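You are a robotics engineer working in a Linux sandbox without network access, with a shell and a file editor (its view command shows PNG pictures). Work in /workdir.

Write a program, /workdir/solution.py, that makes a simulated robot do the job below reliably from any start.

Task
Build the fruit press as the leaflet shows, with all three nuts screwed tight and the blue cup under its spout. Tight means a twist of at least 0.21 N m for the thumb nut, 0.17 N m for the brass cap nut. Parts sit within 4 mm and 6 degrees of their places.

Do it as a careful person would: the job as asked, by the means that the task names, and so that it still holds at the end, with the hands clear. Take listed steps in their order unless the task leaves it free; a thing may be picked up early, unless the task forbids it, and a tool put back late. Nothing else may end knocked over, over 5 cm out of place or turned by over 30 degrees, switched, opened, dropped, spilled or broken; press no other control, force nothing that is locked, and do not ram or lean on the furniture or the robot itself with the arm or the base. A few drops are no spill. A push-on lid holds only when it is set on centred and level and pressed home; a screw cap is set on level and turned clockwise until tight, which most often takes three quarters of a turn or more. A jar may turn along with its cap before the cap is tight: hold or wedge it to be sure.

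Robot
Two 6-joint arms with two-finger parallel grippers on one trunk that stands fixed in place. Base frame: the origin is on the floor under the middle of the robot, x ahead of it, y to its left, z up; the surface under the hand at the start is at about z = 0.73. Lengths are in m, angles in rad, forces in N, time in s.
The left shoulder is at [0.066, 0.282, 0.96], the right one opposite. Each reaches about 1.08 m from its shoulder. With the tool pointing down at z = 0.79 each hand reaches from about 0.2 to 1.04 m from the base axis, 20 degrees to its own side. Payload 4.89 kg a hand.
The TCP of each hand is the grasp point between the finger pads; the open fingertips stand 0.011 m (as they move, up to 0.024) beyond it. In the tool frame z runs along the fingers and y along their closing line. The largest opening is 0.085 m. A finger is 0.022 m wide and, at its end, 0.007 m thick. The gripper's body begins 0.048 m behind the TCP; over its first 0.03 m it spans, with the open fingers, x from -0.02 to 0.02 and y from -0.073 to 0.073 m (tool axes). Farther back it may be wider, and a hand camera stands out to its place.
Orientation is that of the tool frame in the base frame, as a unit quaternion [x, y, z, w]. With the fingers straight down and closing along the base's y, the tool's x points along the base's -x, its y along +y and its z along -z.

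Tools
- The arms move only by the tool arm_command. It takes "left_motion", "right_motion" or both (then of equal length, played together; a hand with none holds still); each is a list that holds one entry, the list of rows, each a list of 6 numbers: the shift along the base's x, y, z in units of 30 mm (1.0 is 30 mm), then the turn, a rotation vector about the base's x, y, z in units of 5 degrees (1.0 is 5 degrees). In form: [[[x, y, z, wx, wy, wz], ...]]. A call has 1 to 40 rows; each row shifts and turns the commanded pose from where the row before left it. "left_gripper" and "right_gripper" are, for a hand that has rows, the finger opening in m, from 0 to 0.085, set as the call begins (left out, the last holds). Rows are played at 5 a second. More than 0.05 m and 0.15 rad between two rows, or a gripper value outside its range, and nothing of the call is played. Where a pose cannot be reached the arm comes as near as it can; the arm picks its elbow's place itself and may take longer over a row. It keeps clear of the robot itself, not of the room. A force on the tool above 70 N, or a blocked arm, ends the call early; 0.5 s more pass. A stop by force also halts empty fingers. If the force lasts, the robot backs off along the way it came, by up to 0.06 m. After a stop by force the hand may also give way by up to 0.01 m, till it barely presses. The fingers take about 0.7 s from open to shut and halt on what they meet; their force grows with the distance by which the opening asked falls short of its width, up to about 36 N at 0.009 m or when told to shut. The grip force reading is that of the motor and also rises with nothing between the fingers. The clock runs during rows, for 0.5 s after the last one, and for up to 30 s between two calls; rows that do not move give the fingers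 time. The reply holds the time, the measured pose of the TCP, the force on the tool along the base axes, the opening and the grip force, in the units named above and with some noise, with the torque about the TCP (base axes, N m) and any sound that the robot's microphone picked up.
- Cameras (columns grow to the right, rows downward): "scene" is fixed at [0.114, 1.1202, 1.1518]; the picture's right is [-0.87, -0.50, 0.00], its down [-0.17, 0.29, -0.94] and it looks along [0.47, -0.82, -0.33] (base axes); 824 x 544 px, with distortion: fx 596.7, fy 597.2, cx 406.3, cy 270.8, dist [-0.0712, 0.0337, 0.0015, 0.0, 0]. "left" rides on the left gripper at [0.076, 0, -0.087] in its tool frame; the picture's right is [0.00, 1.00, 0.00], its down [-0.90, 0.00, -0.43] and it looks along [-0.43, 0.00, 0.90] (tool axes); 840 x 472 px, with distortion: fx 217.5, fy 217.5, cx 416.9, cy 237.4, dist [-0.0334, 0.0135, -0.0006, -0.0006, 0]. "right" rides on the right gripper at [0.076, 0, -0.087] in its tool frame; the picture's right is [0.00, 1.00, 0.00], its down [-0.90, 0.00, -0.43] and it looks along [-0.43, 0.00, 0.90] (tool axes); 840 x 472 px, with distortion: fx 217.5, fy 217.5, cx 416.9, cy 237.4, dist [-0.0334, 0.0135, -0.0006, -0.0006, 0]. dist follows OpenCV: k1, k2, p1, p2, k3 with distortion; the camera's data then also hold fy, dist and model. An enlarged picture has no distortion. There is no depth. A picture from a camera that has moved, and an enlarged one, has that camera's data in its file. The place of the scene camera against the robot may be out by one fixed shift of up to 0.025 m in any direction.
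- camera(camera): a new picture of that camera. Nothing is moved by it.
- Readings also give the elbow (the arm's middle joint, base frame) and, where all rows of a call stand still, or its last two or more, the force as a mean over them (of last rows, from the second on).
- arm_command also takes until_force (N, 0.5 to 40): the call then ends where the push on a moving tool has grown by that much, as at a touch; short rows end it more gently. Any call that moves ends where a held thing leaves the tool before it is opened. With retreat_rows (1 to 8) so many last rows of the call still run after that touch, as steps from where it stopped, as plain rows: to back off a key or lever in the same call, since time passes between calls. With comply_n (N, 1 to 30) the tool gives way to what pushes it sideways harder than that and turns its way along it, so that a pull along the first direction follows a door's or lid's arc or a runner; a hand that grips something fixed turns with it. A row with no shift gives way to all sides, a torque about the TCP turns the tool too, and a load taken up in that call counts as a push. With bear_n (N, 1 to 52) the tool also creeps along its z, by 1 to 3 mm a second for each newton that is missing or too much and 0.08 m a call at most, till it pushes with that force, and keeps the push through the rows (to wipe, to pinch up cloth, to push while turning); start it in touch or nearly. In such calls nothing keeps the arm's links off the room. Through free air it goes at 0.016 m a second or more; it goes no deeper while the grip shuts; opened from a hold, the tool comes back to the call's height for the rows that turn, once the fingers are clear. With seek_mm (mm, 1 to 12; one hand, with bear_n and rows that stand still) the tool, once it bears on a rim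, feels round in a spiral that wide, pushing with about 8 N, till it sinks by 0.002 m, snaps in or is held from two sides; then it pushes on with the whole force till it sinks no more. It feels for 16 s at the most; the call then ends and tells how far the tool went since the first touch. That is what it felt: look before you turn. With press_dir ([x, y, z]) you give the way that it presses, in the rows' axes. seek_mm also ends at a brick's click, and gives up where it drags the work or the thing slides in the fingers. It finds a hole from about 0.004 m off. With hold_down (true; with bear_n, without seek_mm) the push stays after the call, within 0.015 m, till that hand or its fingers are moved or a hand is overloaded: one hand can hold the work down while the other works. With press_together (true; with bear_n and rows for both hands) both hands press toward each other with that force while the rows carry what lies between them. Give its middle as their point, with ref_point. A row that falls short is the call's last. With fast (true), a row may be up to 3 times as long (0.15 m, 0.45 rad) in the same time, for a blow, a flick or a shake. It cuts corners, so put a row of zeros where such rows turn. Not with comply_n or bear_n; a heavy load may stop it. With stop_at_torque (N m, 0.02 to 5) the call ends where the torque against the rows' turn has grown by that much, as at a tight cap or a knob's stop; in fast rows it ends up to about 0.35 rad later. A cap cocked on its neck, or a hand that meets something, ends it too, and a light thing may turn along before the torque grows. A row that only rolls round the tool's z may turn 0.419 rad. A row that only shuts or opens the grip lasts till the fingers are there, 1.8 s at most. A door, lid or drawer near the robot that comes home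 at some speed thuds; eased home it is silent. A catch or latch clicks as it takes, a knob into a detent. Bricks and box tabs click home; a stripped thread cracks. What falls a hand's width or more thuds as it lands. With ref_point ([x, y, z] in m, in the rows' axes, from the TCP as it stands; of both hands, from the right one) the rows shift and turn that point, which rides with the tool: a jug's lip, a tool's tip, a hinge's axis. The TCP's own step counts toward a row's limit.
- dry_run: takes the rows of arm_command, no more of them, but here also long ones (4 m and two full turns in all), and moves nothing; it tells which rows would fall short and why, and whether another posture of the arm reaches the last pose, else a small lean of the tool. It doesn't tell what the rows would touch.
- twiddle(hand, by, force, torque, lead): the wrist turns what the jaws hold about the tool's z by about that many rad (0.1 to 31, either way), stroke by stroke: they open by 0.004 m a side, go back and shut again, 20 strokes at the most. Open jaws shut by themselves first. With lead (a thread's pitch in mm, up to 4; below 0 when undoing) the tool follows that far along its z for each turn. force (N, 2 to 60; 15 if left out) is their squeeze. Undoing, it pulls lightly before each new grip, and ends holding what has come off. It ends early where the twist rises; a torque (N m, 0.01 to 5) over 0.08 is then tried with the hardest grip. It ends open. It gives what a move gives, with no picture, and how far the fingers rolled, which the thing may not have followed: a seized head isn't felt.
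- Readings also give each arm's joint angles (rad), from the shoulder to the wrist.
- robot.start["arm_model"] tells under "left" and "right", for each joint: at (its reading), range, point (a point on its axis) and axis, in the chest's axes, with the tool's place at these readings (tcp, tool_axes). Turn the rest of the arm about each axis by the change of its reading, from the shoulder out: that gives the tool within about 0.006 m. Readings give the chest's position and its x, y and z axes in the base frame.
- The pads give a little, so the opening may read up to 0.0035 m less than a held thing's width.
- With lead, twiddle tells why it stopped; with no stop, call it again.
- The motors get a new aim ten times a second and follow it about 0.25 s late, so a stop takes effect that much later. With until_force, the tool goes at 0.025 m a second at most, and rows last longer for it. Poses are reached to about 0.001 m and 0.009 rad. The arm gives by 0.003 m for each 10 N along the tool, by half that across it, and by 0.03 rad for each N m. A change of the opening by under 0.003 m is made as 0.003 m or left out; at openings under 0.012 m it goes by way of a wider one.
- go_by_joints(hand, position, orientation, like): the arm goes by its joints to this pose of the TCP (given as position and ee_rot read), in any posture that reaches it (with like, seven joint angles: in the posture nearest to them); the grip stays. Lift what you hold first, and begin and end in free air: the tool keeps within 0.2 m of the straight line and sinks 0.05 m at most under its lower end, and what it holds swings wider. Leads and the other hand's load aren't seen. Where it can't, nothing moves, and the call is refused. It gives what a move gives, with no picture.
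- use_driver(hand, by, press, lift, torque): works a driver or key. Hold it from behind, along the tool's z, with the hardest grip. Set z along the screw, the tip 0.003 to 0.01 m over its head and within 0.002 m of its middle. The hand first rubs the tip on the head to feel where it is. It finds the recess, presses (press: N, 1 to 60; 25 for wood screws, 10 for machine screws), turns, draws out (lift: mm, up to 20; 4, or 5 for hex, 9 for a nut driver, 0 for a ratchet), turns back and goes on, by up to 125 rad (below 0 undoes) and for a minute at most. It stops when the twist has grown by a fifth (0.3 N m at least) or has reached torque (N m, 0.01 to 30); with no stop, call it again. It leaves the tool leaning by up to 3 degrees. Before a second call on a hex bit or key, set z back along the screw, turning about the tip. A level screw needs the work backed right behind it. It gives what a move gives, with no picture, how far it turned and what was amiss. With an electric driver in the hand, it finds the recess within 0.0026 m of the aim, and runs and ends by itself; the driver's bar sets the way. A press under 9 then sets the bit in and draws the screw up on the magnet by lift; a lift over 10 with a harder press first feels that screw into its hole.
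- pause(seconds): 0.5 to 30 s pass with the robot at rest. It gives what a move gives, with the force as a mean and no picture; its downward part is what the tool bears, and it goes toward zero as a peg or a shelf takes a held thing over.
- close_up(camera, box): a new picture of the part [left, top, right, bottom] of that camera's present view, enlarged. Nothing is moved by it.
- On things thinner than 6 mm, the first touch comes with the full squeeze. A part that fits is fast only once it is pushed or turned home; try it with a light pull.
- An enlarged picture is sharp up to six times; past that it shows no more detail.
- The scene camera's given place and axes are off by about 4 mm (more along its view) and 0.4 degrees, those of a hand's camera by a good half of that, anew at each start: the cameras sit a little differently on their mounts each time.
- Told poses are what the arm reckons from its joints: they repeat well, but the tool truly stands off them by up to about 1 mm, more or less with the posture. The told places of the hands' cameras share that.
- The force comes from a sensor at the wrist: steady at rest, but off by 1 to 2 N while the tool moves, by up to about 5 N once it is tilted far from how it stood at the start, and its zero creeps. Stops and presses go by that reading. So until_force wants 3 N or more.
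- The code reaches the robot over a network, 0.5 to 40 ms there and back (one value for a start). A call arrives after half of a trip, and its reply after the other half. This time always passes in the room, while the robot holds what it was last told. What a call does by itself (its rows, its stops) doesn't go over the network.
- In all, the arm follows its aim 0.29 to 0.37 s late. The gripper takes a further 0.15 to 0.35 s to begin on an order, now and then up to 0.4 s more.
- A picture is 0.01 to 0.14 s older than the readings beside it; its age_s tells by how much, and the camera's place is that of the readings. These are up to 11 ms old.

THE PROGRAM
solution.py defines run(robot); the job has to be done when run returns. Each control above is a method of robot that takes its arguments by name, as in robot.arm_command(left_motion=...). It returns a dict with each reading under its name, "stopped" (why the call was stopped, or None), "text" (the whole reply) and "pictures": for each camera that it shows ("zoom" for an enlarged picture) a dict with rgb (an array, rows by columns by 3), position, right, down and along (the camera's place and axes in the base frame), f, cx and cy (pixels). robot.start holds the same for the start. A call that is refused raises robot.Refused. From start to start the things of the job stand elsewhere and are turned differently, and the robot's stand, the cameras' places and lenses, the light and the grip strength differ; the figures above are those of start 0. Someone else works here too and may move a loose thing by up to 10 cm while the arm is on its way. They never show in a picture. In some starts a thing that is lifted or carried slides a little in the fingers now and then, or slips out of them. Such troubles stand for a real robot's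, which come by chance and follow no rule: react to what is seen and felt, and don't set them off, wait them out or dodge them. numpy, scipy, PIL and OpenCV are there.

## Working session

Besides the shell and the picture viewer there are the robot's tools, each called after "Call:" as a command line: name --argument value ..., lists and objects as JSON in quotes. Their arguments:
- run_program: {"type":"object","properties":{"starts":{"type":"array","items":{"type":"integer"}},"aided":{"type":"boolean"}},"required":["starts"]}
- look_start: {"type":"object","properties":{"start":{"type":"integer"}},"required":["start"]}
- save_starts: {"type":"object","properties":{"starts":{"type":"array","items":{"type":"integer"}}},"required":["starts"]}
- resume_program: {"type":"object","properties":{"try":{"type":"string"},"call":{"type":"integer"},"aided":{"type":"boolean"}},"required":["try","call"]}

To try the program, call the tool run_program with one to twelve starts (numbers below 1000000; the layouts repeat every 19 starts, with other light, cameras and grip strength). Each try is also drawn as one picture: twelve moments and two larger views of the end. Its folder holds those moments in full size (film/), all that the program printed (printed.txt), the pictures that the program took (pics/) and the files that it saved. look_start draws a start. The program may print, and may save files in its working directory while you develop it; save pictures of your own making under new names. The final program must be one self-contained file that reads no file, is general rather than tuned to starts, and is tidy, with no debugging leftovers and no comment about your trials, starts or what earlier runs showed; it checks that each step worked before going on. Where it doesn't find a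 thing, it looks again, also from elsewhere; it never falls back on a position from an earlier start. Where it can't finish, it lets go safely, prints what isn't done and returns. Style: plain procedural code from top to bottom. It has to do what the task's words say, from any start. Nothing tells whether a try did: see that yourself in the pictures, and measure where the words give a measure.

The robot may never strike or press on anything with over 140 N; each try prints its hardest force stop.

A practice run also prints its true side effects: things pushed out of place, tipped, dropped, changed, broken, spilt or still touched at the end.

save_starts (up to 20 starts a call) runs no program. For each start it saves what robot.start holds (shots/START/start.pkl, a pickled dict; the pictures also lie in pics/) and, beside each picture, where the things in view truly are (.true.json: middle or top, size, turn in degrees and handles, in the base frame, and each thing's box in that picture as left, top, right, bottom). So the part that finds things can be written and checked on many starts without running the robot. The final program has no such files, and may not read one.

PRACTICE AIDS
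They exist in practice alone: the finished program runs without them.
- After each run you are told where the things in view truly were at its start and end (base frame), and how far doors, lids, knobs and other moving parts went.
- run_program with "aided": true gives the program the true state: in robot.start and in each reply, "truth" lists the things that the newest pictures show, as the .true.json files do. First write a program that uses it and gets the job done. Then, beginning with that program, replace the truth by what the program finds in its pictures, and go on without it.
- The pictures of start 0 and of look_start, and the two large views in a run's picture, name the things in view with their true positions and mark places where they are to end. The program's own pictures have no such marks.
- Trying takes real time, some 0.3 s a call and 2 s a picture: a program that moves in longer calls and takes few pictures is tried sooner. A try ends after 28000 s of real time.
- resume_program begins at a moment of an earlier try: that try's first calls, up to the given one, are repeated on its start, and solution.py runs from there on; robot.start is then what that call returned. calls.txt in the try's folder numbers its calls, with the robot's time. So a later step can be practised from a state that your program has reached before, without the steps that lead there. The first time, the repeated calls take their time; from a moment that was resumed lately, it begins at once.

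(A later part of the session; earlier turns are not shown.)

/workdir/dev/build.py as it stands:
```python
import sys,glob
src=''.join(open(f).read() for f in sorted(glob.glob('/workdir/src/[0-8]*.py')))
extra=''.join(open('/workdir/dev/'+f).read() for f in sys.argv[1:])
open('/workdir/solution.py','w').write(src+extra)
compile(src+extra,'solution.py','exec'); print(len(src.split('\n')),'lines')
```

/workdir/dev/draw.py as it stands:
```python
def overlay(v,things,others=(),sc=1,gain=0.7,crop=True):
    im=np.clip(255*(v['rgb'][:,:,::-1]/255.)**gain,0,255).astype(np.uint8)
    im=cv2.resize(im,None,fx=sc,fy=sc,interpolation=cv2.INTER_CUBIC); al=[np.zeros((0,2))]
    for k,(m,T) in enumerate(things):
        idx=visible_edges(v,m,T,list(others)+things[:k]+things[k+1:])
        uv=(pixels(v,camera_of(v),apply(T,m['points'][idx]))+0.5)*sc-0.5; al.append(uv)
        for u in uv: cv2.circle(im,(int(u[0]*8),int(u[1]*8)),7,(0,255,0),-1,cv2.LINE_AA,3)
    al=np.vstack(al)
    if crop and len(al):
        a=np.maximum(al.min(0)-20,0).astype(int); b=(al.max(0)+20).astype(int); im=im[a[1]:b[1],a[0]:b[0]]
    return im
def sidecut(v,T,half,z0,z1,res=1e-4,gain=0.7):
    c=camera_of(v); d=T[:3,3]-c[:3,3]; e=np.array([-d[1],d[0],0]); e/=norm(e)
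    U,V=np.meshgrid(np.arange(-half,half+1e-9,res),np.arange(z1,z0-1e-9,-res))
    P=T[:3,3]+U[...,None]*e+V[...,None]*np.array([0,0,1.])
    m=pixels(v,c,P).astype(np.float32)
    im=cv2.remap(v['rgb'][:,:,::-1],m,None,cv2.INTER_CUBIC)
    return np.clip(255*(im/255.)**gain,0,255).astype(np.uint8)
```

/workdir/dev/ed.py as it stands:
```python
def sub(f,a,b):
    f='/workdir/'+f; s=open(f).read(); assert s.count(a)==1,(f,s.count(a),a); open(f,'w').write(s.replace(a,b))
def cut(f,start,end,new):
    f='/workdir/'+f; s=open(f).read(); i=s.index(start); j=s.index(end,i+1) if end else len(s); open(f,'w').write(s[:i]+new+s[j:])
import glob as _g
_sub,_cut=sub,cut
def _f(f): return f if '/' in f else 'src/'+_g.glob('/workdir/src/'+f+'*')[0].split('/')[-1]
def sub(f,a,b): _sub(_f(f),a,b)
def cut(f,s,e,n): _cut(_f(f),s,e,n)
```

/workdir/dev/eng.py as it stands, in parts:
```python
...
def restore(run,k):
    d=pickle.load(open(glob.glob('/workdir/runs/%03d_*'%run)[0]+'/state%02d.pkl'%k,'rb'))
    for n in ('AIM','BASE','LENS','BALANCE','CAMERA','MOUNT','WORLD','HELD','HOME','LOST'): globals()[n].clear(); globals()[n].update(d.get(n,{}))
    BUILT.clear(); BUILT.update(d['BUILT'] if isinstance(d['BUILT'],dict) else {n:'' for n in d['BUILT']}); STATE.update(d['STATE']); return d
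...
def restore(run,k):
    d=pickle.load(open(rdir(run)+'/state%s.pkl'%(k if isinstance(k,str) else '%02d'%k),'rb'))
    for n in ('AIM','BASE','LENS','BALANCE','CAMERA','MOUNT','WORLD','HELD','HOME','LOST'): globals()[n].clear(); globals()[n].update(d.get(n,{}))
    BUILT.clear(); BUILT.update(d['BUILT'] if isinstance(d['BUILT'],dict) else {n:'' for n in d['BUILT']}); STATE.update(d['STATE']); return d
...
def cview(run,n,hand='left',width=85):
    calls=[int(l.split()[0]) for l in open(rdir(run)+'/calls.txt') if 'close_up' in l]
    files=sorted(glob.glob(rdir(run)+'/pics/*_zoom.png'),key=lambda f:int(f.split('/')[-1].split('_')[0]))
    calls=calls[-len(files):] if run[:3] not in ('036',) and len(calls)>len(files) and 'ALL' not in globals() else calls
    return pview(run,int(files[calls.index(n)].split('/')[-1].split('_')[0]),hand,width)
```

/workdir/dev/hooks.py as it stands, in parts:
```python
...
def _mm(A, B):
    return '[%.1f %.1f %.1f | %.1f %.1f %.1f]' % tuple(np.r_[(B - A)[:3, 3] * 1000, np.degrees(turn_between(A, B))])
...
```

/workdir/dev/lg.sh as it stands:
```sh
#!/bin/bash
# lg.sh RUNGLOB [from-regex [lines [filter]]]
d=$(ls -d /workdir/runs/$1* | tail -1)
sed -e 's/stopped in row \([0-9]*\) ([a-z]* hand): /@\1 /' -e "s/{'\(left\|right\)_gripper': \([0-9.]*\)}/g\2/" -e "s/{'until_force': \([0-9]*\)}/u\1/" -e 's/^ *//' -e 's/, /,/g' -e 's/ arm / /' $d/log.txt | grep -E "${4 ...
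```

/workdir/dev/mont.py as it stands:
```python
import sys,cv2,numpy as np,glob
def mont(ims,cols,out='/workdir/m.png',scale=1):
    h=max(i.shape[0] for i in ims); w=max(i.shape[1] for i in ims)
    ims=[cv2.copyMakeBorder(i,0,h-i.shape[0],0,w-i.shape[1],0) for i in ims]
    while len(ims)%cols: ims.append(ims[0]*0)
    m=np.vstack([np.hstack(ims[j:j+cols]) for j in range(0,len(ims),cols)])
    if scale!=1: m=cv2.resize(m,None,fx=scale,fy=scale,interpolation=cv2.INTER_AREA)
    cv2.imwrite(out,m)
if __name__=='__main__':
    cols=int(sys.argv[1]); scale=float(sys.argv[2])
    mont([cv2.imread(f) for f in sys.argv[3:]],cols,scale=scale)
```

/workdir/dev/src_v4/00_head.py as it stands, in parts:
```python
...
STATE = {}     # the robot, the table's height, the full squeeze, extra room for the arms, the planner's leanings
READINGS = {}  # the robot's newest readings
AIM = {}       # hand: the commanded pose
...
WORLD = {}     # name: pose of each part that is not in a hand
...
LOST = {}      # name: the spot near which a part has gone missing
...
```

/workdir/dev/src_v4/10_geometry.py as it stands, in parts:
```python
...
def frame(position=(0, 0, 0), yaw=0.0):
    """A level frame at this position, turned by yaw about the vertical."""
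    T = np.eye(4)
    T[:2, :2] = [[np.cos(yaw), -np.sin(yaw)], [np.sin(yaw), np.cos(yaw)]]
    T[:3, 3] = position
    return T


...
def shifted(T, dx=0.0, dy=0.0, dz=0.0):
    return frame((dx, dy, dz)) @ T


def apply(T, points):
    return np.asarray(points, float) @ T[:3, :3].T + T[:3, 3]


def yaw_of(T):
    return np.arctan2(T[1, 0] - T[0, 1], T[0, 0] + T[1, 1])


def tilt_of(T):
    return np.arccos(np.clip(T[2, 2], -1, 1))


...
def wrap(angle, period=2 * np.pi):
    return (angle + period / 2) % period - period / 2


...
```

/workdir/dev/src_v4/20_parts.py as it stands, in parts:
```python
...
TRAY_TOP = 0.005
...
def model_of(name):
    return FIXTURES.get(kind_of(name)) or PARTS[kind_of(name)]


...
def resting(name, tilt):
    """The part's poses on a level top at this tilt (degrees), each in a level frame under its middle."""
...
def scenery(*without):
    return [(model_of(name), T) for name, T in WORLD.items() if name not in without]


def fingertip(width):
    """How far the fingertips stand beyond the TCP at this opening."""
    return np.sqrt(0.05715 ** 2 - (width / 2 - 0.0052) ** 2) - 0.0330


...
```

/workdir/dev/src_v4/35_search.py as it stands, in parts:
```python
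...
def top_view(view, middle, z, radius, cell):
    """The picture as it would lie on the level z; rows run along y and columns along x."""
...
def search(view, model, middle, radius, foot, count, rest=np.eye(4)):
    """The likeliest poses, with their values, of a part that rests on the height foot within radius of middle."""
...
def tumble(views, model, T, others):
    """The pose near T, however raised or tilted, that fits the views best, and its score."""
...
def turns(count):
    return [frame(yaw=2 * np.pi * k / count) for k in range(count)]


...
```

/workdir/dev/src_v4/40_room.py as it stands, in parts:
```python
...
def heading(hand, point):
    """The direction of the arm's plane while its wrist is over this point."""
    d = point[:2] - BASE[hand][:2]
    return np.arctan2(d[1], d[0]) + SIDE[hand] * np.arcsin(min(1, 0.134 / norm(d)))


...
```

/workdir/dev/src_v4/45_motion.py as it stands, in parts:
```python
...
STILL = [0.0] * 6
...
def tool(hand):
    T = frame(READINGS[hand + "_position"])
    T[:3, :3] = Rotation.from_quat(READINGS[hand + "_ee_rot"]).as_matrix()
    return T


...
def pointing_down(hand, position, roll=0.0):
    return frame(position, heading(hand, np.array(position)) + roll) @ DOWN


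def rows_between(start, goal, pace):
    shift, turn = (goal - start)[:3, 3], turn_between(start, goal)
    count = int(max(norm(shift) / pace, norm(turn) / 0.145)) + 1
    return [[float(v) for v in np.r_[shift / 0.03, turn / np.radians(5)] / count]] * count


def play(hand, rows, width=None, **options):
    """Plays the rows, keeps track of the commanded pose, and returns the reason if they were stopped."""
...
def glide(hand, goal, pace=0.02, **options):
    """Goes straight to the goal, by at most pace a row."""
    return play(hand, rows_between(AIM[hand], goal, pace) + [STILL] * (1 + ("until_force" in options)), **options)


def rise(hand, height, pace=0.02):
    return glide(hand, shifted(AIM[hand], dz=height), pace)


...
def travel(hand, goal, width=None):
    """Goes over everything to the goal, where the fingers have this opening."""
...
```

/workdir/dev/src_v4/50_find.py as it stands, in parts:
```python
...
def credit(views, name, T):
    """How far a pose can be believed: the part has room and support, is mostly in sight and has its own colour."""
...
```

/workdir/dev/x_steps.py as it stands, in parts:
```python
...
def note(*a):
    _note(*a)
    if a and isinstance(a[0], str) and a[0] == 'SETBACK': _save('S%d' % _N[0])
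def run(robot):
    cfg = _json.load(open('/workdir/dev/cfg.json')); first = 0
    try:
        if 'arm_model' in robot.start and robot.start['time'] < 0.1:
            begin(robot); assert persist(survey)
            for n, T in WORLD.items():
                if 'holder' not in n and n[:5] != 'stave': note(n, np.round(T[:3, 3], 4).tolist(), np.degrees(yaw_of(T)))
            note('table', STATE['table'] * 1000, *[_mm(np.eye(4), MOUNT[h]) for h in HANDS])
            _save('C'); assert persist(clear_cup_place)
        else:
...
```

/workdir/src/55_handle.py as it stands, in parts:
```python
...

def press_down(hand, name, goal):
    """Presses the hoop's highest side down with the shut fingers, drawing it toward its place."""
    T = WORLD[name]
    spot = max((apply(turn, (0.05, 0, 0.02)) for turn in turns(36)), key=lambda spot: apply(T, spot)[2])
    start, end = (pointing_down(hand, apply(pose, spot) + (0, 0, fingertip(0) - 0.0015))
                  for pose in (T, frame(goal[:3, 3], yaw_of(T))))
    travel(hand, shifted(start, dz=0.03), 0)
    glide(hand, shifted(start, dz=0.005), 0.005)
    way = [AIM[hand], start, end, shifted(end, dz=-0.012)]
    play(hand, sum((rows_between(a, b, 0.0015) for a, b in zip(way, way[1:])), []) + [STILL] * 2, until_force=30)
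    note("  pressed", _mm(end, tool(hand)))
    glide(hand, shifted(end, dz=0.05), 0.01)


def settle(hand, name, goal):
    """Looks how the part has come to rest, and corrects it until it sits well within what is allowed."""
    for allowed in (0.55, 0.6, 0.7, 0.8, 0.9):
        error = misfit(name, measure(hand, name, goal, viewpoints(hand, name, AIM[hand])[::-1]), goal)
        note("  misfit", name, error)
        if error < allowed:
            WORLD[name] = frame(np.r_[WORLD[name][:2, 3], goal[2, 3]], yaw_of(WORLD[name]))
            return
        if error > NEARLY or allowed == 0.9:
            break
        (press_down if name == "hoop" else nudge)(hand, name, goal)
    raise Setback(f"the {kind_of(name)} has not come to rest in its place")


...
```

Call:
resume_program --try "044_start71" --call 307

```text
start 71: the program ran to its end; ended at 674 s after 99 calls; force stops 0; side effects: none; picture: runs/050_start71/film.png
truly, at the start (base frame, m): fruit press stand middle [0.417, 0.189, 0.846], turned -3.0 degrees; tasting cup middle [0.351, 0.359, 0.762], turned -92.0 degrees; juice pan middle [0.555, 0.535, 0.746], turned -92.0 degrees; basket floor middle [0.385, 0.561, 0.745], turned -92.0 degrees; wooden stave middle [0.377, -0.027, 0.779], turned -91.0 degrees; wooden stave middle [0.376, -0.083, 0.779], turned -91.0 degrees; wooden stave middle [0.375, -0.139, 0.779], turned -91.0 degrees; wooden stave middle [0.374, -0.195, 0.779], turned -91.0 degrees; wooden stave middle [0.373, -0.251, 0.779], turned -91.0 degrees; wooden stave middle [0.447, -0.028, 0.779], turned -91.0 degrees; wooden stave middle [0.446, -0.084, 0.779], turned -91.0 degrees; wooden stave middle [0.445, -0.14, 0.779], turned -91.0 degrees; wooden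 stave middle [0.444, -0.196, 0.779], turned -91.0 degrees; wooden stave middle [0.443, -0.252, 0.779], turned -91.0 degrees; basket hoop middle [0.452, 0.382, 0.745], turned -92.0 degrees; press plunger middle [0.594, 0.37, 0.78], turned -92.0 degrees
truly, at the end (base frame, m): fruit press stand middle [0.417, 0.189, 0.846], turned -3.0 degrees; tasting cup middle [0.409, 0.063, 0.757], turned 160.0 degrees; juice pan middle [0.416, 0.168, 0.811], turned -4.0 degrees; basket floor middle [0.417, 0.189, 0.814], turned -112.0 degrees; wooden stave middle [0.42, 0.239, 0.853], turned -3.0 degrees; wooden stave middle [0.39, 0.231, 0.853], turned 32.0 degrees; wooden stave middle [0.371, 0.207, 0.853], turned 68.0 degrees; wooden stave middle [0.463, 0.17, 0.853], turned 69.0 degrees; wooden stave middle [0.443, 0.146, 0.853], turned 32.0 degrees; wooden stave middle [0.449, 0.227, 0.853], turned -40.0 degrees; wooden stave middle [0.465, 0.201, 0.853], turned -76.0 degrees; wooden stave middle [0.369, 0.176, 0.853], turned -76.0 degrees; wooden stave middle [0.385, 0.151, 0.853], turned -40.0 degrees; wooden stave middle [0.414, 0.139, 0.853], turned -5.0 degrees; basket hoop middle [0.419, 0.191, 0.891], turned -131.0 degrees; press plunger middle [0.417, 0.188, 0.87], turned -125.0 degrees
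Setback: the hoop has not come to rest in its place.
```

```bash
cd /workdir; W=200 bash dev/lg.sh 050 . 90 'STEP|SETBACK|press|down|TOUCH|measured|misfit|=='; python dev/mont.py 2 0.8 $(ls runs/050_start71/ov/*mhoop* | tail -8)
```

```text
STEP 13 after call 307 real 341
== hoop left call 307 rolls 0.13 0.06
measured hoop [0.4 -0.5 -0.1 | 0.2 -0.0 -0.0] 0.59 z 4.91
#323 533s l n=12 u4 [0.4213,0.2423,0.9264] F [-0.1,-0.4,-1.8] w 0.0168 43.7 @6 TOUCH
down [0.2 0.4 11.4 | 0.1 -0.3 0.3]
measured hoop [4.7 4.2 7.6 | -2.9 3.4 -0.0] 0.77 z 158.61
misfit hoop 2.59
#332 550s l n=25 u30 [0.3784,0.1585,0.9254] F [0.3,0.1,2.9] w 0.0 33.8 @25 TOUCH
pressed [1.6 -0.5 1.9 | -0.5 -1.0 0.4]
measured hoop [2.7 4.3 0.7 | -0.8 0.2 -0.0] 0.8 z 151.7
misfit hoop 1.31
pressed [1.7 0.2 0.9 | -0.2 -0.4 -0.1]
measured hoop [3.3 4.8 0.3 | 0.1 -0.2 -0.0] 0.72 z 151.32
misfit hoop 1.45
#346 576s l n=19 u30 [0.469,0.1858,0.9246] F [-0.5,0.3,3.5] w 0.0 33.9 @19 TOUCH
pressed [2.1 0.1 1.1 | 0.1 -0.5 -0.1]
measured hoop [3.1 3.6 0.5 | -0.0 -0.3 -0.0] 0.75 z 151.45
misfit hoop 1.19
#353 589s l n=19 u30 [0.4692,0.1862,0.9247] F [-0.8,0.0,2.8] w 0.0 34.2 @19 TOUCH
pressed [2.3 0.5 1.2 | 0.2 -0.6 0.0]
measured hoop [2.6 3.2 0.2 | -0.2 -0.3 -0.0] 0.78 z 151.17
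misfit hoop 1.03
SETBACK the hoop has not come to rest in its place call 357
measured hoop [2.7 3.2 0.1 | -0.1 -0.8 -0.0] 0.71 z 151.1
misfit hoop 1.05
#367 612s l n=18 u30 [0.4693,0.1864,0.9246] F [-0.1,-0.2,2.2] w 0.0 35.6 @18 TOUCH
pressed [2.4 0.7 1.1 | 0.2 -0.6 0.0]
measured hoop [2.2 2.7 0.2 | -0.2 -0.3 -0.0] 0.77 z 151.19
misfit hoop 0.88
#374 624s l n=18 u30 [0.4691,0.1861,0.9247] F [-0.4,0.2,3.2] w 0.0 34.0 @18 TOUCH
pressed [2.2 0.4 1.2 | -0.2 -0.4 -0.1]
measured hoop [2.3 2.5 0.2 | -0.1 -0.3 -0.0] 0.78 z 151.2
misfit hoop 0.85
pressed [2.7 -0.1 0.9 | 0.1 -1.1 0.0]
measured hoop [1.9 2.0 0.3 | -0.1 -0.3 -0.0] 0.77 z 151.32
misfit hoop 0.71
STEP 14 after call 385 real 505
== plunger left call 385 rolls 0.1 -0.07
measured plunger [0.3 -0.3 -0.2 | 0.0 0.0 0.0] 0.57 z 4.78
#401 669s l n=31 u10 [0.4168,0.1877,0.9161] F [-0.1,0.0,0.5] w 0.0316 43.7 @30 TOUCH
down [-0.5 -1.3 -0.3 | -0.2 -0.6 -0.3]
measured plunger [0.6 -1.4 -0.5 | -0.0 -0.1 0.0] 0.6 z 94.45
misfit plunger 0.4
STEP 15 after call 406 real 536
```

View /workdir/m.png

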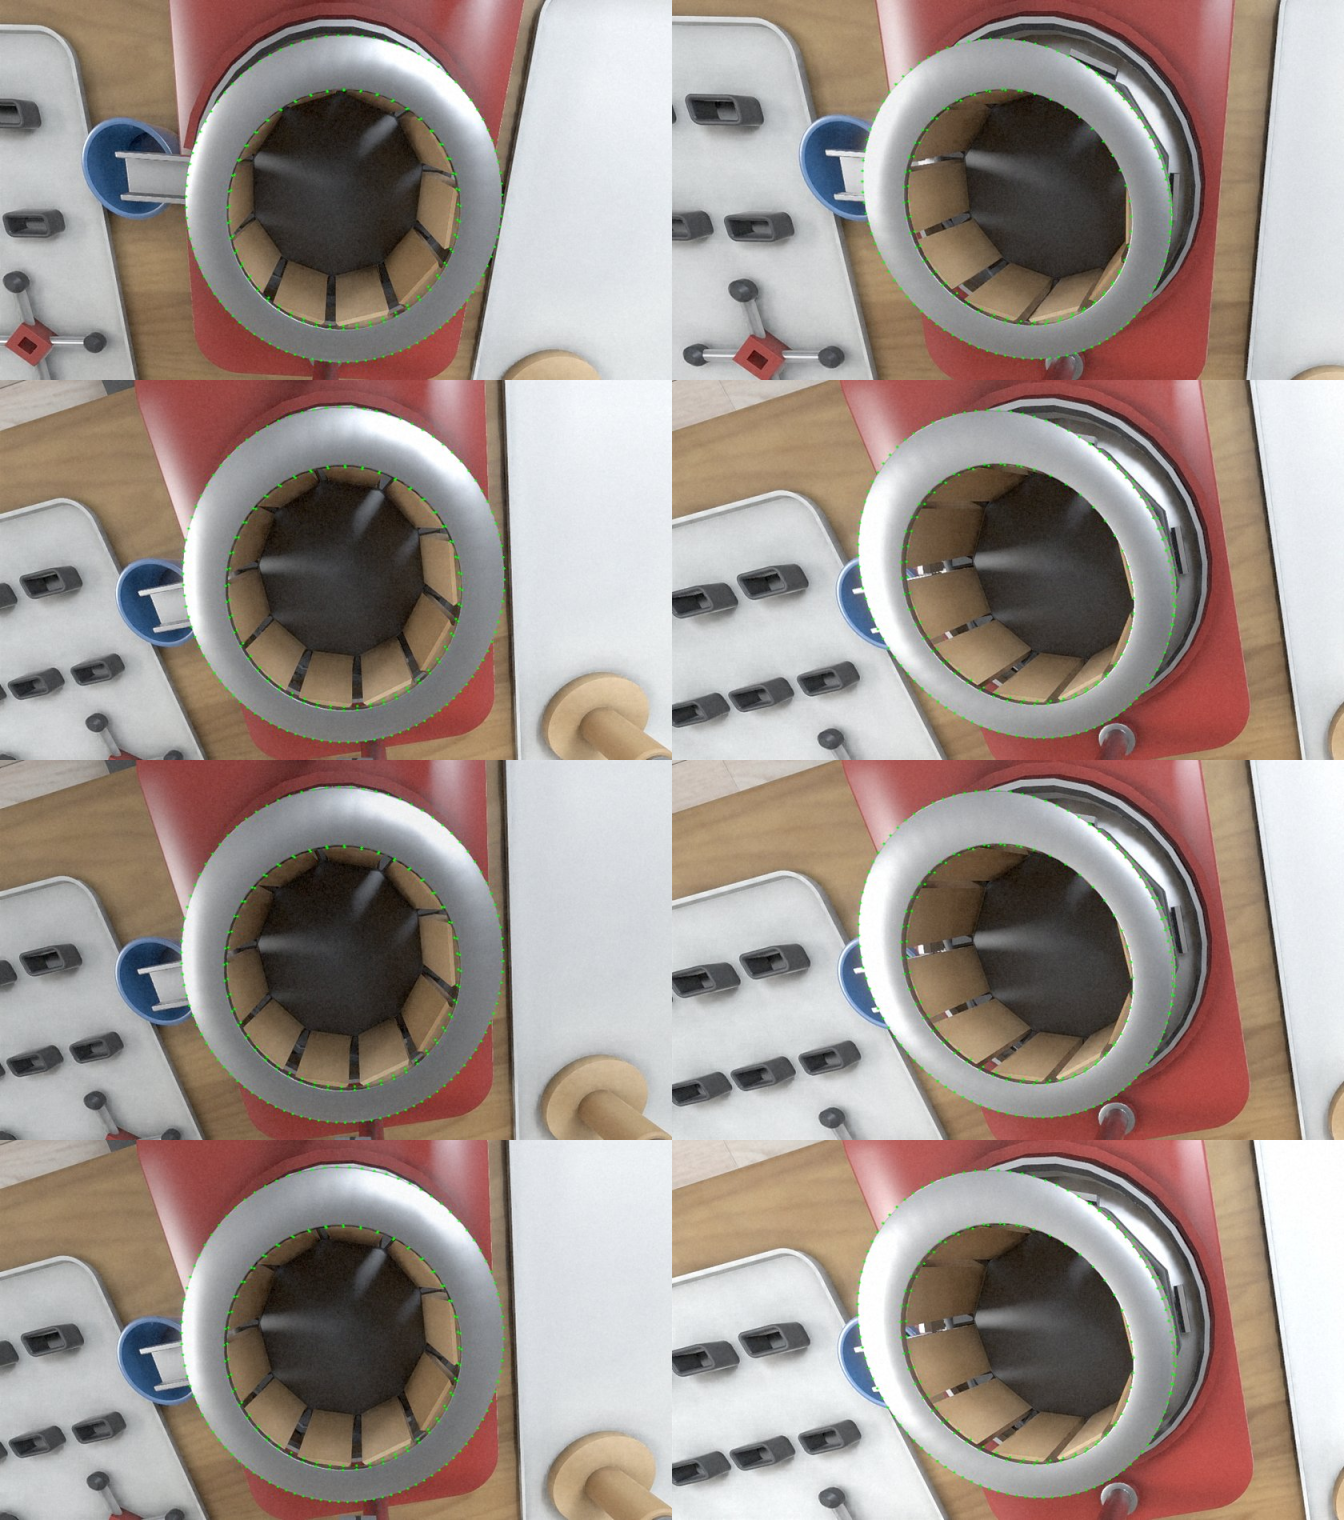

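```bash
cd /workdir; cat > /tmp/e3.py <<'EOF'
import sys; sys.path.insert(0,'/workdir/dev')
from ed import *
cut('55_handle','def press_down(','def settle(','''def seat_hoop(hand, name, goal):
    """With the shut fingers, presses the hoop's highest side down or, once it is down, draws it over from within."""
    T, goal = WORLD[name], frame(goal[:3, 3], yaw_of(WORLD[name]))
    high = max((apply(turn, (0.05, 0, 0.02)) for turn in turns(36)), key=lambda spot: apply(T, spot)[2])
    toward = np.arctan2(*(goal - T)[1::-1, 3])
    if (apply(T, high) - apply(goal, high))[2] > 0.002:
        force, way = 30, [apply(T, high) + (0, 0, dz) for dz in (0.004, -0.0015)]
        way += [apply(goal, high) + (0, 0, dz) for dz in (-0.0015, -0.0135)]
    else:
        force, way = 8, apply(frame(goal[:3, 3], toward), [(0.022, 0, 0.015), (0.0347, 0, 0.015)])
    roll = wrap(toward - heading(hand, way[0]), np.pi)
    first = pointing_down(hand, way[0] + (0, 0, fingertip(0)), roll)
    poses = [shifted(first, *(point - way[0])) for point in way]
    travel(hand, shifted(first, dz=0.03), 0)
    if not glide(hand, first, 0.004, until_force=6):
        rows = sum((rows_between(a, b, 0.0015) for a, b in zip([AIM[hand]] + poses[1:], poses[1:])), [])
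        play(hand, rows + [STILL] * 3, until_force=force)
    note("  pressed", force, _mm(poses[-1], tool(hand)), READINGS[hand + "_wrist_force"])
    rise(hand, 0.045, 0.008)


''')
sub('55_handle','(press_down if','(seat_hoop if')
EOF
python /tmp/e3.py; python dev/build.py hooks.py x_steps.py
```

```text
1837 lines
```

Call:
resume_program --try "044_start71" --call 307

```text
start 71: the program ran to its end; ended at 617 s after 64 calls; force stops 0; side effects: none; picture: runs/051_start71/film.png
truly, at the start (base frame, m): fruit press stand middle [0.417, 0.189, 0.846], turned -3.0 degrees; tasting cup middle [0.351, 0.359, 0.762], turned -92.0 degrees; juice pan middle [0.555, 0.535, 0.746], turned -92.0 degrees; basket floor middle [0.385, 0.561, 0.745], turned -92.0 degrees; wooden stave middle [0.377, -0.027, 0.779], turned -91.0 degrees; wooden stave middle [0.376, -0.083, 0.779], turned -91.0 degrees; wooden stave middle [0.375, -0.139, 0.779], turned -91.0 degrees; wooden stave middle [0.374, -0.195, 0.779], turned -91.0 degrees; wooden stave middle [0.373, -0.251, 0.779], turned -91.0 degrees; wooden stave middle [0.447, -0.028, 0.779], turned -91.0 degrees; wooden stave middle [0.446, -0.084, 0.779], turned -91.0 degrees; wooden stave middle [0.445, -0.14, 0.779], turned -91.0 degrees; wooden stave middle [0.444, -0.196, 0.779], turned -91.0 degrees; wooden stave middle [0.443, -0.252, 0.779], turned -91.0 degrees; basket hoop middle [0.452, 0.382, 0.745], turned -92.0 degrees; press plunger middle [0.594, 0.37, 0.78], turned -92.0 degrees
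truly, at the end (base frame, m): fruit press stand middle [0.417, 0.189, 0.846], turned -3.0 degrees; tasting cup middle [0.409, 0.063, 0.757], turned 160.0 degrees; juice pan middle [0.416, 0.168, 0.811], turned -4.0 degrees; basket floor middle [0.418, 0.19, 0.814], turned -111.0 degrees; wooden stave middle [0.421, 0.24, 0.853], turned -3.0 degrees; wooden stave middle [0.391, 0.232, 0.853], turned 33.0 degrees; wooden stave middle [0.371, 0.207, 0.853], turned 69.0 degrees; wooden stave middle [0.465, 0.172, 0.853], turned 70.0 degrees; wooden stave middle [0.445, 0.148, 0.853], turned 33.0 degrees; wooden stave middle [0.45, 0.229, 0.853], turned -39.0 degrees; wooden stave middle [0.466, 0.202, 0.853], turned -75.0 degrees; wooden stave middle [0.37, 0.177, 0.853], turned -76.0 degrees; wooden stave middle [0.387, 0.152, 0.853], turned -40.0 degrees; wooden stave middle [0.415, 0.14, 0.853], turned -2.0 degrees; basket hoop middle [0.418, 0.191, 0.892], turned -124.0 degrees; press plunger middle [0.419, 0.188, 0.87], turned -125.0 degrees
```

```bash
cd /workdir; W=200 bash dev/lg.sh 051 . 90 'STEP|SETBACK|press|down|TOUCH|measured|misfit|=='; echo '{"first":13,"last":14,"from":"044_start69"}' > dev/cfg.json
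```

```text
STEP 13 after call 307 real 0
== hoop left call 307 rolls 0.13 0.06
measured hoop [0.2 -0.4 -0.2 | 0.2 -0.1 0.0] 0.6 z 4.83
#323 533s l n=11 u4 [0.4218,0.2416,0.926] F [-0.3,-1.1,0.0] w 0.0168 43.7 @5 TOUCH
down [1.0 -0.2 11.2 | -0.1 -0.2 0.4]
measured hoop [-0.7 5.5 0.3 | 0.1 -0.3 -0.0] 0.75 z 151.33
misfit hoop 1.4
pressed 8 [-0.1 0.0 -0.4 | 0.0 0.0 0.4] [-0.2,0.2,-0.1]
measured hoop [-2.4 2.6 1.0 | -0.1 -1.1 -0.0] 0.74 z 152.03
misfit hoop 0.95
#339 564s l n=19 u30 [0.4677,0.1843,0.9248] F [-0.3,-0.3,2.5] w 0.0 34.0 @17 TOUCH
pressed 30 [1.1 -1.0 13.3 | 0.0 -0.3 0.2] [-0.3,-0.3,2.5]
measured hoop [1.0 2.7 1.0 | -0.3 0.6 -0.0] 0.79 z 151.99
misfit hoop 0.8
pressed 8 [0.5 -0.2 -0.4 | 0.0 0.2 -0.0] [0.1,1.0,-0.5]
measured hoop [0.9 2.1 1.0 | -0.4 0.9 -0.0] 0.8 z 152.04
misfit hoop 0.66
STEP 14 after call 350 real 76
== plunger left call 350 rolls 0.1 -0.07
measured plunger [0.5 -0.3 -0.8 | 0.1 0.1 0.0] 0.55 z 4.23
#366 612s l n=31 u10 [0.4196,0.188,0.9156] F [0.0,-0.6,0.9] w 0.0316 43.5 @30 TOUCH
down [1.8 -1.0 -0.9 | 0.1 -0.2 -0.2]
measured plunger [2.0 -0.7 -0.1 | 0.0 -0.0 -0.0] 0.62 z 94.88
misfit plunger 0.54
STEP 15 after call 371 real 110
```

Call:
resume_program --try "044_start69" --call 307

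```text
start 69: the program ran to its end; ended at 619 s after 57 calls; force stops 0; side effects: none; picture: runs/052_start69/film.png
truly, at the start (base frame, m): fruit press stand middle [0.494, 0.249, 0.846], turned -86.0 degrees; tasting cup middle [0.358, 0.455, 0.762], turned -90.0 degrees; juice pan middle [0.554, 0.639, 0.746], turned -90.0 degrees; basket floor middle [0.384, 0.658, 0.745], turned -90.0 degrees; wooden stave middle [0.37, 0.047, 0.779], turned -90.0 degrees; wooden stave middle [0.37, -0.009, 0.779], turned -90.0 degrees; wooden stave middle [0.37, -0.065, 0.779], turned -90.0 degrees; wooden stave middle [0.37, -0.121, 0.779], turned -90.0 degrees; wooden stave middle [0.37, -0.177, 0.779], turned -90.0 degrees; wooden stave middle [0.44, 0.047, 0.779], turned -90.0 degrees; wooden stave middle [0.44, -0.009, 0.779], turned -90.0 degrees; wooden stave middle [0.44, -0.065, 0.779], turned -90.0 degrees; wooden stave middle [0.44, -0.121, 0.779], turned -90.0 degrees; wooden stave middle [0.44, -0.177, 0.779], turned -90.0 degrees; basket hoop middle [0.458, 0.483, 0.745], turned -90.0 degrees; press plunger middle [0.6, 0.476, 0.78], turned -90.0 degrees
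truly, at the end (base frame, m): fruit press stand middle [0.494, 0.249, 0.846], turned -86.0 degrees; tasting cup middle [0.37, 0.24, 0.757], turned -116.0 degrees; juice pan middle [0.474, 0.248, 0.811], turned -87.0 degrees; basket floor middle [0.495, 0.248, 0.814], turned 129.0 degrees; wooden stave middle [0.544, 0.251, 0.853], turned -87.0 degrees; wooden stave middle [0.537, 0.222, 0.853], turned 57.0 degrees; wooden stave middle [0.508, 0.297, 0.853], turned -15.0 degrees; wooden stave middle [0.483, 0.2, 0.853], turned -15.0 degrees; wooden stave middle [0.457, 0.217, 0.853], turned -51.0 degrees; wooden stave middle [0.534, 0.279, 0.853], turned -51.0 degrees; wooden stave middle [0.514, 0.203, 0.853], turned 20.0 degrees; wooden stave middle [0.477, 0.295, 0.853], turned 21.0 degrees; wooden stave middle [0.454, 0.276, 0.853], turned 57.0 degrees; wooden stave middle [0.446, 0.245, 0.853], turned -87.0 degrees; basket hoop middle [0.493, 0.248, 0.891], turned -172.0 degrees; press plunger middle [0.496, 0.248, 0.87], turned -116.0 degrees
```

```bash
cd /workdir; W=200 bash dev/lg.sh 052 . 90 'STEP|SETBACK|press|down|TOUCH|measured|misfit|=='
```

```text
STEP 13 after call 307 real 364
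== hoop left call 307 rolls -0.11 -0.87
measured hoop [-0.4 0.2 0.3 | 0.0 -0.2 -0.0] 0.57 z 5.33
#323 547s l n=12 u4 [0.5356,0.2827,0.9252] F [0.1,0.7,-2.3] w 0.0166 25.5 @6 TOUCH
down [-0.3 0.2 10.3 | 0.1 0.1 0.2]
measured hoop [-5.2 0.2 6.4 | -1.1 -4.9 0.0] 0.71 z 157.39
misfit hoop 2.35
#332 566s l n=25 u30 [0.5454,0.2388,0.9249] F [0.1,0.3,2.3] w 0.0 15.2 @24 TOUCH
pressed 30 [1.3 -1.3 13.9 | 0.0 0.1 0.0] [0.1,0.3,2.3]
measured hoop [-2.7 -0.7 0.6 | -0.3 -0.8 0.0] 0.79 z 151.56
misfit hoop 0.72
pressed 8 [-0.2 0.0 0.5 | -0.1 -0.2 0.1] [-1.0,0.6,-0.8]
measured hoop [-1.6 -0.5 0.7 | -0.3 -0.6 -0.0] 0.73 z 151.72
misfit hoop 0.49
STEP 14 after call 343 real 424
== plunger left call 343 rolls -0.09 -0.11
measured plunger [0.2 0.4 -0.5 | -0.0 0.1 -0.0] 0.56 z 4.53
#359 614s l n=31 u10 [0.4958,0.2485,0.9158] F [1.0,0.3,0.3] w 0.0317 26.0 @30 TOUCH
down [1.1 -0.7 -0.0 | -0.2 -0.3 0.0]
measured plunger [1.4 -0.6 -0.4 | -0.1 -0.1 0.0] 0.57 z 94.63
misfit plunger 0.35
STEP 15 after call 364 real 455
```

```bash
cd /workdir; sed -i 's/(0.0347, 0, 0.015)/(0.0356, 0, 0.015)/' src/55_handle.py; ls runs/044_start73/state*S*; cat > dev/t_lean.py <<'EOF'
from eng import *
import time
restore('044_start73','S306'); name='stave 3'; spot=LOST[name]; print(spot)
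views=[cview('044_start73',n) for n in (309,311,313)]
model=model_of(name); truth=np.array([0.539,-0.026,0.787])
mid=lambda T: apply(T,model['corners'].mean(0))
for tilt in (0,20,30,45,60,90):
    for rest in resting(name,tilt):
        t0=time.time(); m=search(views[0],model,spot,0.15,STATE['table']+TRAY_TOP,10,rest)
        print(tilt,'%.1fs'%(time.time()-t0),' '.join('%.2f@%.0f'%(v,norm(mid(T)-truth)*1000) for T,v in m))
        for T,v in m:
            if norm(mid(T)-truth)<0.035:
                t0=time.time(); F,q=tumble(views,model,T,scenery(name)); print('    ->',(mid(F)*1000).round(),'t%.0f'%np.degrees(tilt_of(F)),'%.2f'%q,'%.2f'%credit(views,name,F),'%.1fs'%(time.time()-t0))
EOF
cd dev; python t_lean.py
```

```text
runs/044_start73/stateS250.pkl
runs/044_start73/stateS306.pkl
runs/044_start73/stateS360.pkl
runs/044_start73/stateS362.pkl
runs/044_start73/stateS364.pkl
runs/044_start73/stateS366.pkl
runs/044_start73/stateS368.pkl
runs/044_start73/stateS370.pkl
runs/044_start73/stateS372.pkl
runs/044_start73/stateS95.pkl
[0.53686878 0.05350723]
0 0.3s 0.88@44 0.79@68 0.77@202 0.74@193 0.72@184 0.72@56 0.71@168 0.71@123 0.71@135 0.69@158
20 1.1s 0.76@126 0.74@142 0.74@121 0.74@123 0.73@131 0.73@145 0.72@121 0.72@138 0.70@134 0.70@128
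20 1.5s 0.82@45 0.75@189 0.73@198 0.72@69 0.72@140 0.71@151 0.70@134 0.68@168 0.68@129 0.68@140
30 1.7s 0.64@135 0.63@149 0.62@135 0.60@143 0.58@152 0.57@148 0.56@141 0.55@138 0.55@139 0.55@155
30 0.9s 0.86@199 0.85@183 0.84@40 0.84@157 0.84@169 0.84@141 0.83@161 0.83@148 0.83@65 0.82@154
45 0.9s 0.88@182 0.84@171 0.84@218 0.80@162 0.78@172 0.77@192 0.76@195 0.76@165 0.75@169 0.74@199
45 0.8s 0.80@168 0.80@189 0.76@181 0.74@151 0.73@212 0.70@161 0.70@198 0.70@152 0.69@144 0.69@185
60 0.6s 0.80@141 0.79@149 0.77@143 0.76@156 0.74@141 0.72@144 0.68@127 0.68@129 0.65@196 0.65@158
60 0.8s 0.96@200 0.94@191 0.93@182 0.91@175 0.88@167 0.83@158 0.82@142 0.82@160 0.81@137 0.81@165
90 0.7s 0.79@160 0.75@150 0.73@152 0.71@155 0.71@140 0.70@164 0.70@169 0.69@160 0.69@162 0.67@150
90 0.7s 0.93@196 0.89@187 0.89@166 0.88@159 0.88@174 0.85@151 0.85@126 0.85@181 0.83@192 0.81@133
```

```bash
cd /workdir/dev; sed -i 's/m=search(views\[0\],model,spot,0.15,STATE/m=search(views[0],model,truth[:2],0.034,STATE/; s/TRAY_TOP,10,rest/TRAY_TOP,3,rest/; s/<0.035/<0.06/' t_lean.py; python t_lean.py
```

```text
[0.53686878 0.05350723]
0 0.1s 0.66@30 0.55@21
    -> [540. -32. 790.] t47 0.47 0.42 0.7s
    -> [532. -54. 780.] t24 0.33 0.42 0.5s
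20 0.2s 
20 0.3s 0.65@34 0.40@23
    -> [539. -52. 798.] t37 0.39 0.00 0.4s
    -> [542. -42. 788.] t88 0.35 0.00 0.4s
30 0.3s 
30 0.2s 0.71@34 0.48@23
    -> [541. -48. 794.] t54 0.33 0.00 0.4s
    -> [540. -35. 788.] t102 0.44 0.00 0.4s
45 0.2s 
45 0.2s 
60 0.2s 
60 0.3s 0.55@39 0.43@29
    -> [542. -33. 790.] t45 0.42 0.37 0.5s
    -> [540. -33. 792.] t47 0.48 0.43 0.5s
90 0.3s 
90 0.3s 0.48@52 0.33@45
    -> [540. -35. 794.] t53 0.42 0.54 0.5s
    -> [541. -34. 780.] t81 0.38 0.00 0.4s
```

```bash
cd /workdir/dev; grep -n close_up ../runs/044_start73/calls.txt | head -24 | cut -c1-110; W=120 bash lg.sh 044_start73 . 40 | sed -n '14,34p'
```

```text
8:8 26.5 s close_up
9:9 26.5 s close_up
11:11 30.5 s close_up
12:12 30.6 s close_up
14:14 34.6 s close_up
15:15 34.6 s close_up
17:17 37.7 s close_up
18:18 37.7 s close_up
20:20 42.9 s close_up
21:21 43.0 s close_up
24:24 47.4 s close_up
26:26 50.7 s close_up
29:29 59.0 s close_up
32:32 83.8 s close_up
33:33 83.9 s close_up
35:35 88.9 s close_up
36:36 88.9 s close_up
38:38 94.0 s close_up
39:39 94.0 s close_up
41:41 97.6 s close_up
42:42 97.7 s close_up
45:45 112.2 s close_up
48:48 118.0 s close_up
50:50 120.0 s close_up
#25 51s l n=13  [0.5886,0.5472,1.0599] F [0.0,-1.0,-0.4] w 0.0852 0.1 
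#27 54s l n=12  [0.3997,0.6592,1.1399] F [0.6,0.1,-0.5] w 0.0852 0.0 
#28 59s r n=23  [0.5884,-0.054,1.0594] F [0.0,0.0,0.8] w 0.0852 0.0 
#30 80s r n=2 g0.06 [0.5884,-0.0541,1.0594] F [-0.1,-0.3,0.7] w 0.06 0.1 
#31 84s r n=18  [0.4753,-0.0643,0.8833] F [0.1,-0.8,0.5] w 0.0604 0.0 
#34 89s r n=22  [0.4755,-0.0644,0.8835] F [0.2,-0.4,0.3] w 0.0604 0.1 
#37 94s r n=22  [0.5455,-0.064,0.8832] F [-0.6,-0.5,0.4] w 0.0604 0.0 
#40 98s r n=15  [0.5456,-0.0076,0.8832] F [0.4,-0.5,0.8] w 0.0604 0.1 
stand [0.544,0.2468,0.73] 86.15
cup [0.4475,0.4673,0.735] 0.0
floor [0.4745,0.671,0.735] 17.91
hoop [0.5476,0.4935,0.735] 0.0
pan [0.6667,0.649,0.735] -90.01
plunger [0.6895,0.4859,0.735] 0.0
leaflet [0.7845,0.5468,0.73] 0.0
crossbar [0.7362,-0.0649,0.735] 90.14
handwheel [0.637,0.0202,0.735] 0.06
cap nut [0.6429,-0.1261,0.735] 0.0
thumb nut 0 [0.5979,-0.1821,0.735] 0.0
thumb nut 1 [0.5807,-0.0902,0.735] 0.0
table 729.99 [-1.0 -0.2 1.6 | 0.0 -0.2 0.1] [-0.6 -1.5 -7.6 | -0.2 0.0 -0.1]
```

```bash
cd /workdir/dev; cat > t_nov.py <<'EOF'
from eng import *
restore('044_start73','S306'); name='stave 3'; spot=LOST[name]
views=[cview('044_start73',n) for n in (309,311,313)]
refs=[cview('044_start73',24),cview('044_start73',26),cview('044_start73',29,'right')]
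ims=[]
z=STATE['table']+0.004
cur,x,y,ok=top_view(views[0],spot,z,0.25,0.001)
def show(a): return np.ascontiguousarray(np.clip(a[:,:,::-1].transpose(1,0,2)[::-1,::-1],0,255).astype(np.uint8))
ims.append(show(cur*ok[...,None])); D=[]
for r in (refs[0],refs[2]):
    old,_,_,ok2=top_view(r,spot,z,0.25,0.001); ims.append(show(old*ok2[...,None]))
    d=np.log(cur+10)-np.log(old+10); m=ok&ok2
    d-=cv2.medianBlur(np.uint8(np.clip(d*100+128,0,255)),61)/100-1.28
    D.append(np.where(m,norm(d-0.6*d.mean(2,keepdims=True),axis=2),9))
for d in D+[np.minimum(*D)]: ims.append(show(np.repeat(np.where(d<9,d,0)[...,None]*1000,3,2)))
mont(ims,3)
EOF
python t_nov.py
```

```text
(no output)
```

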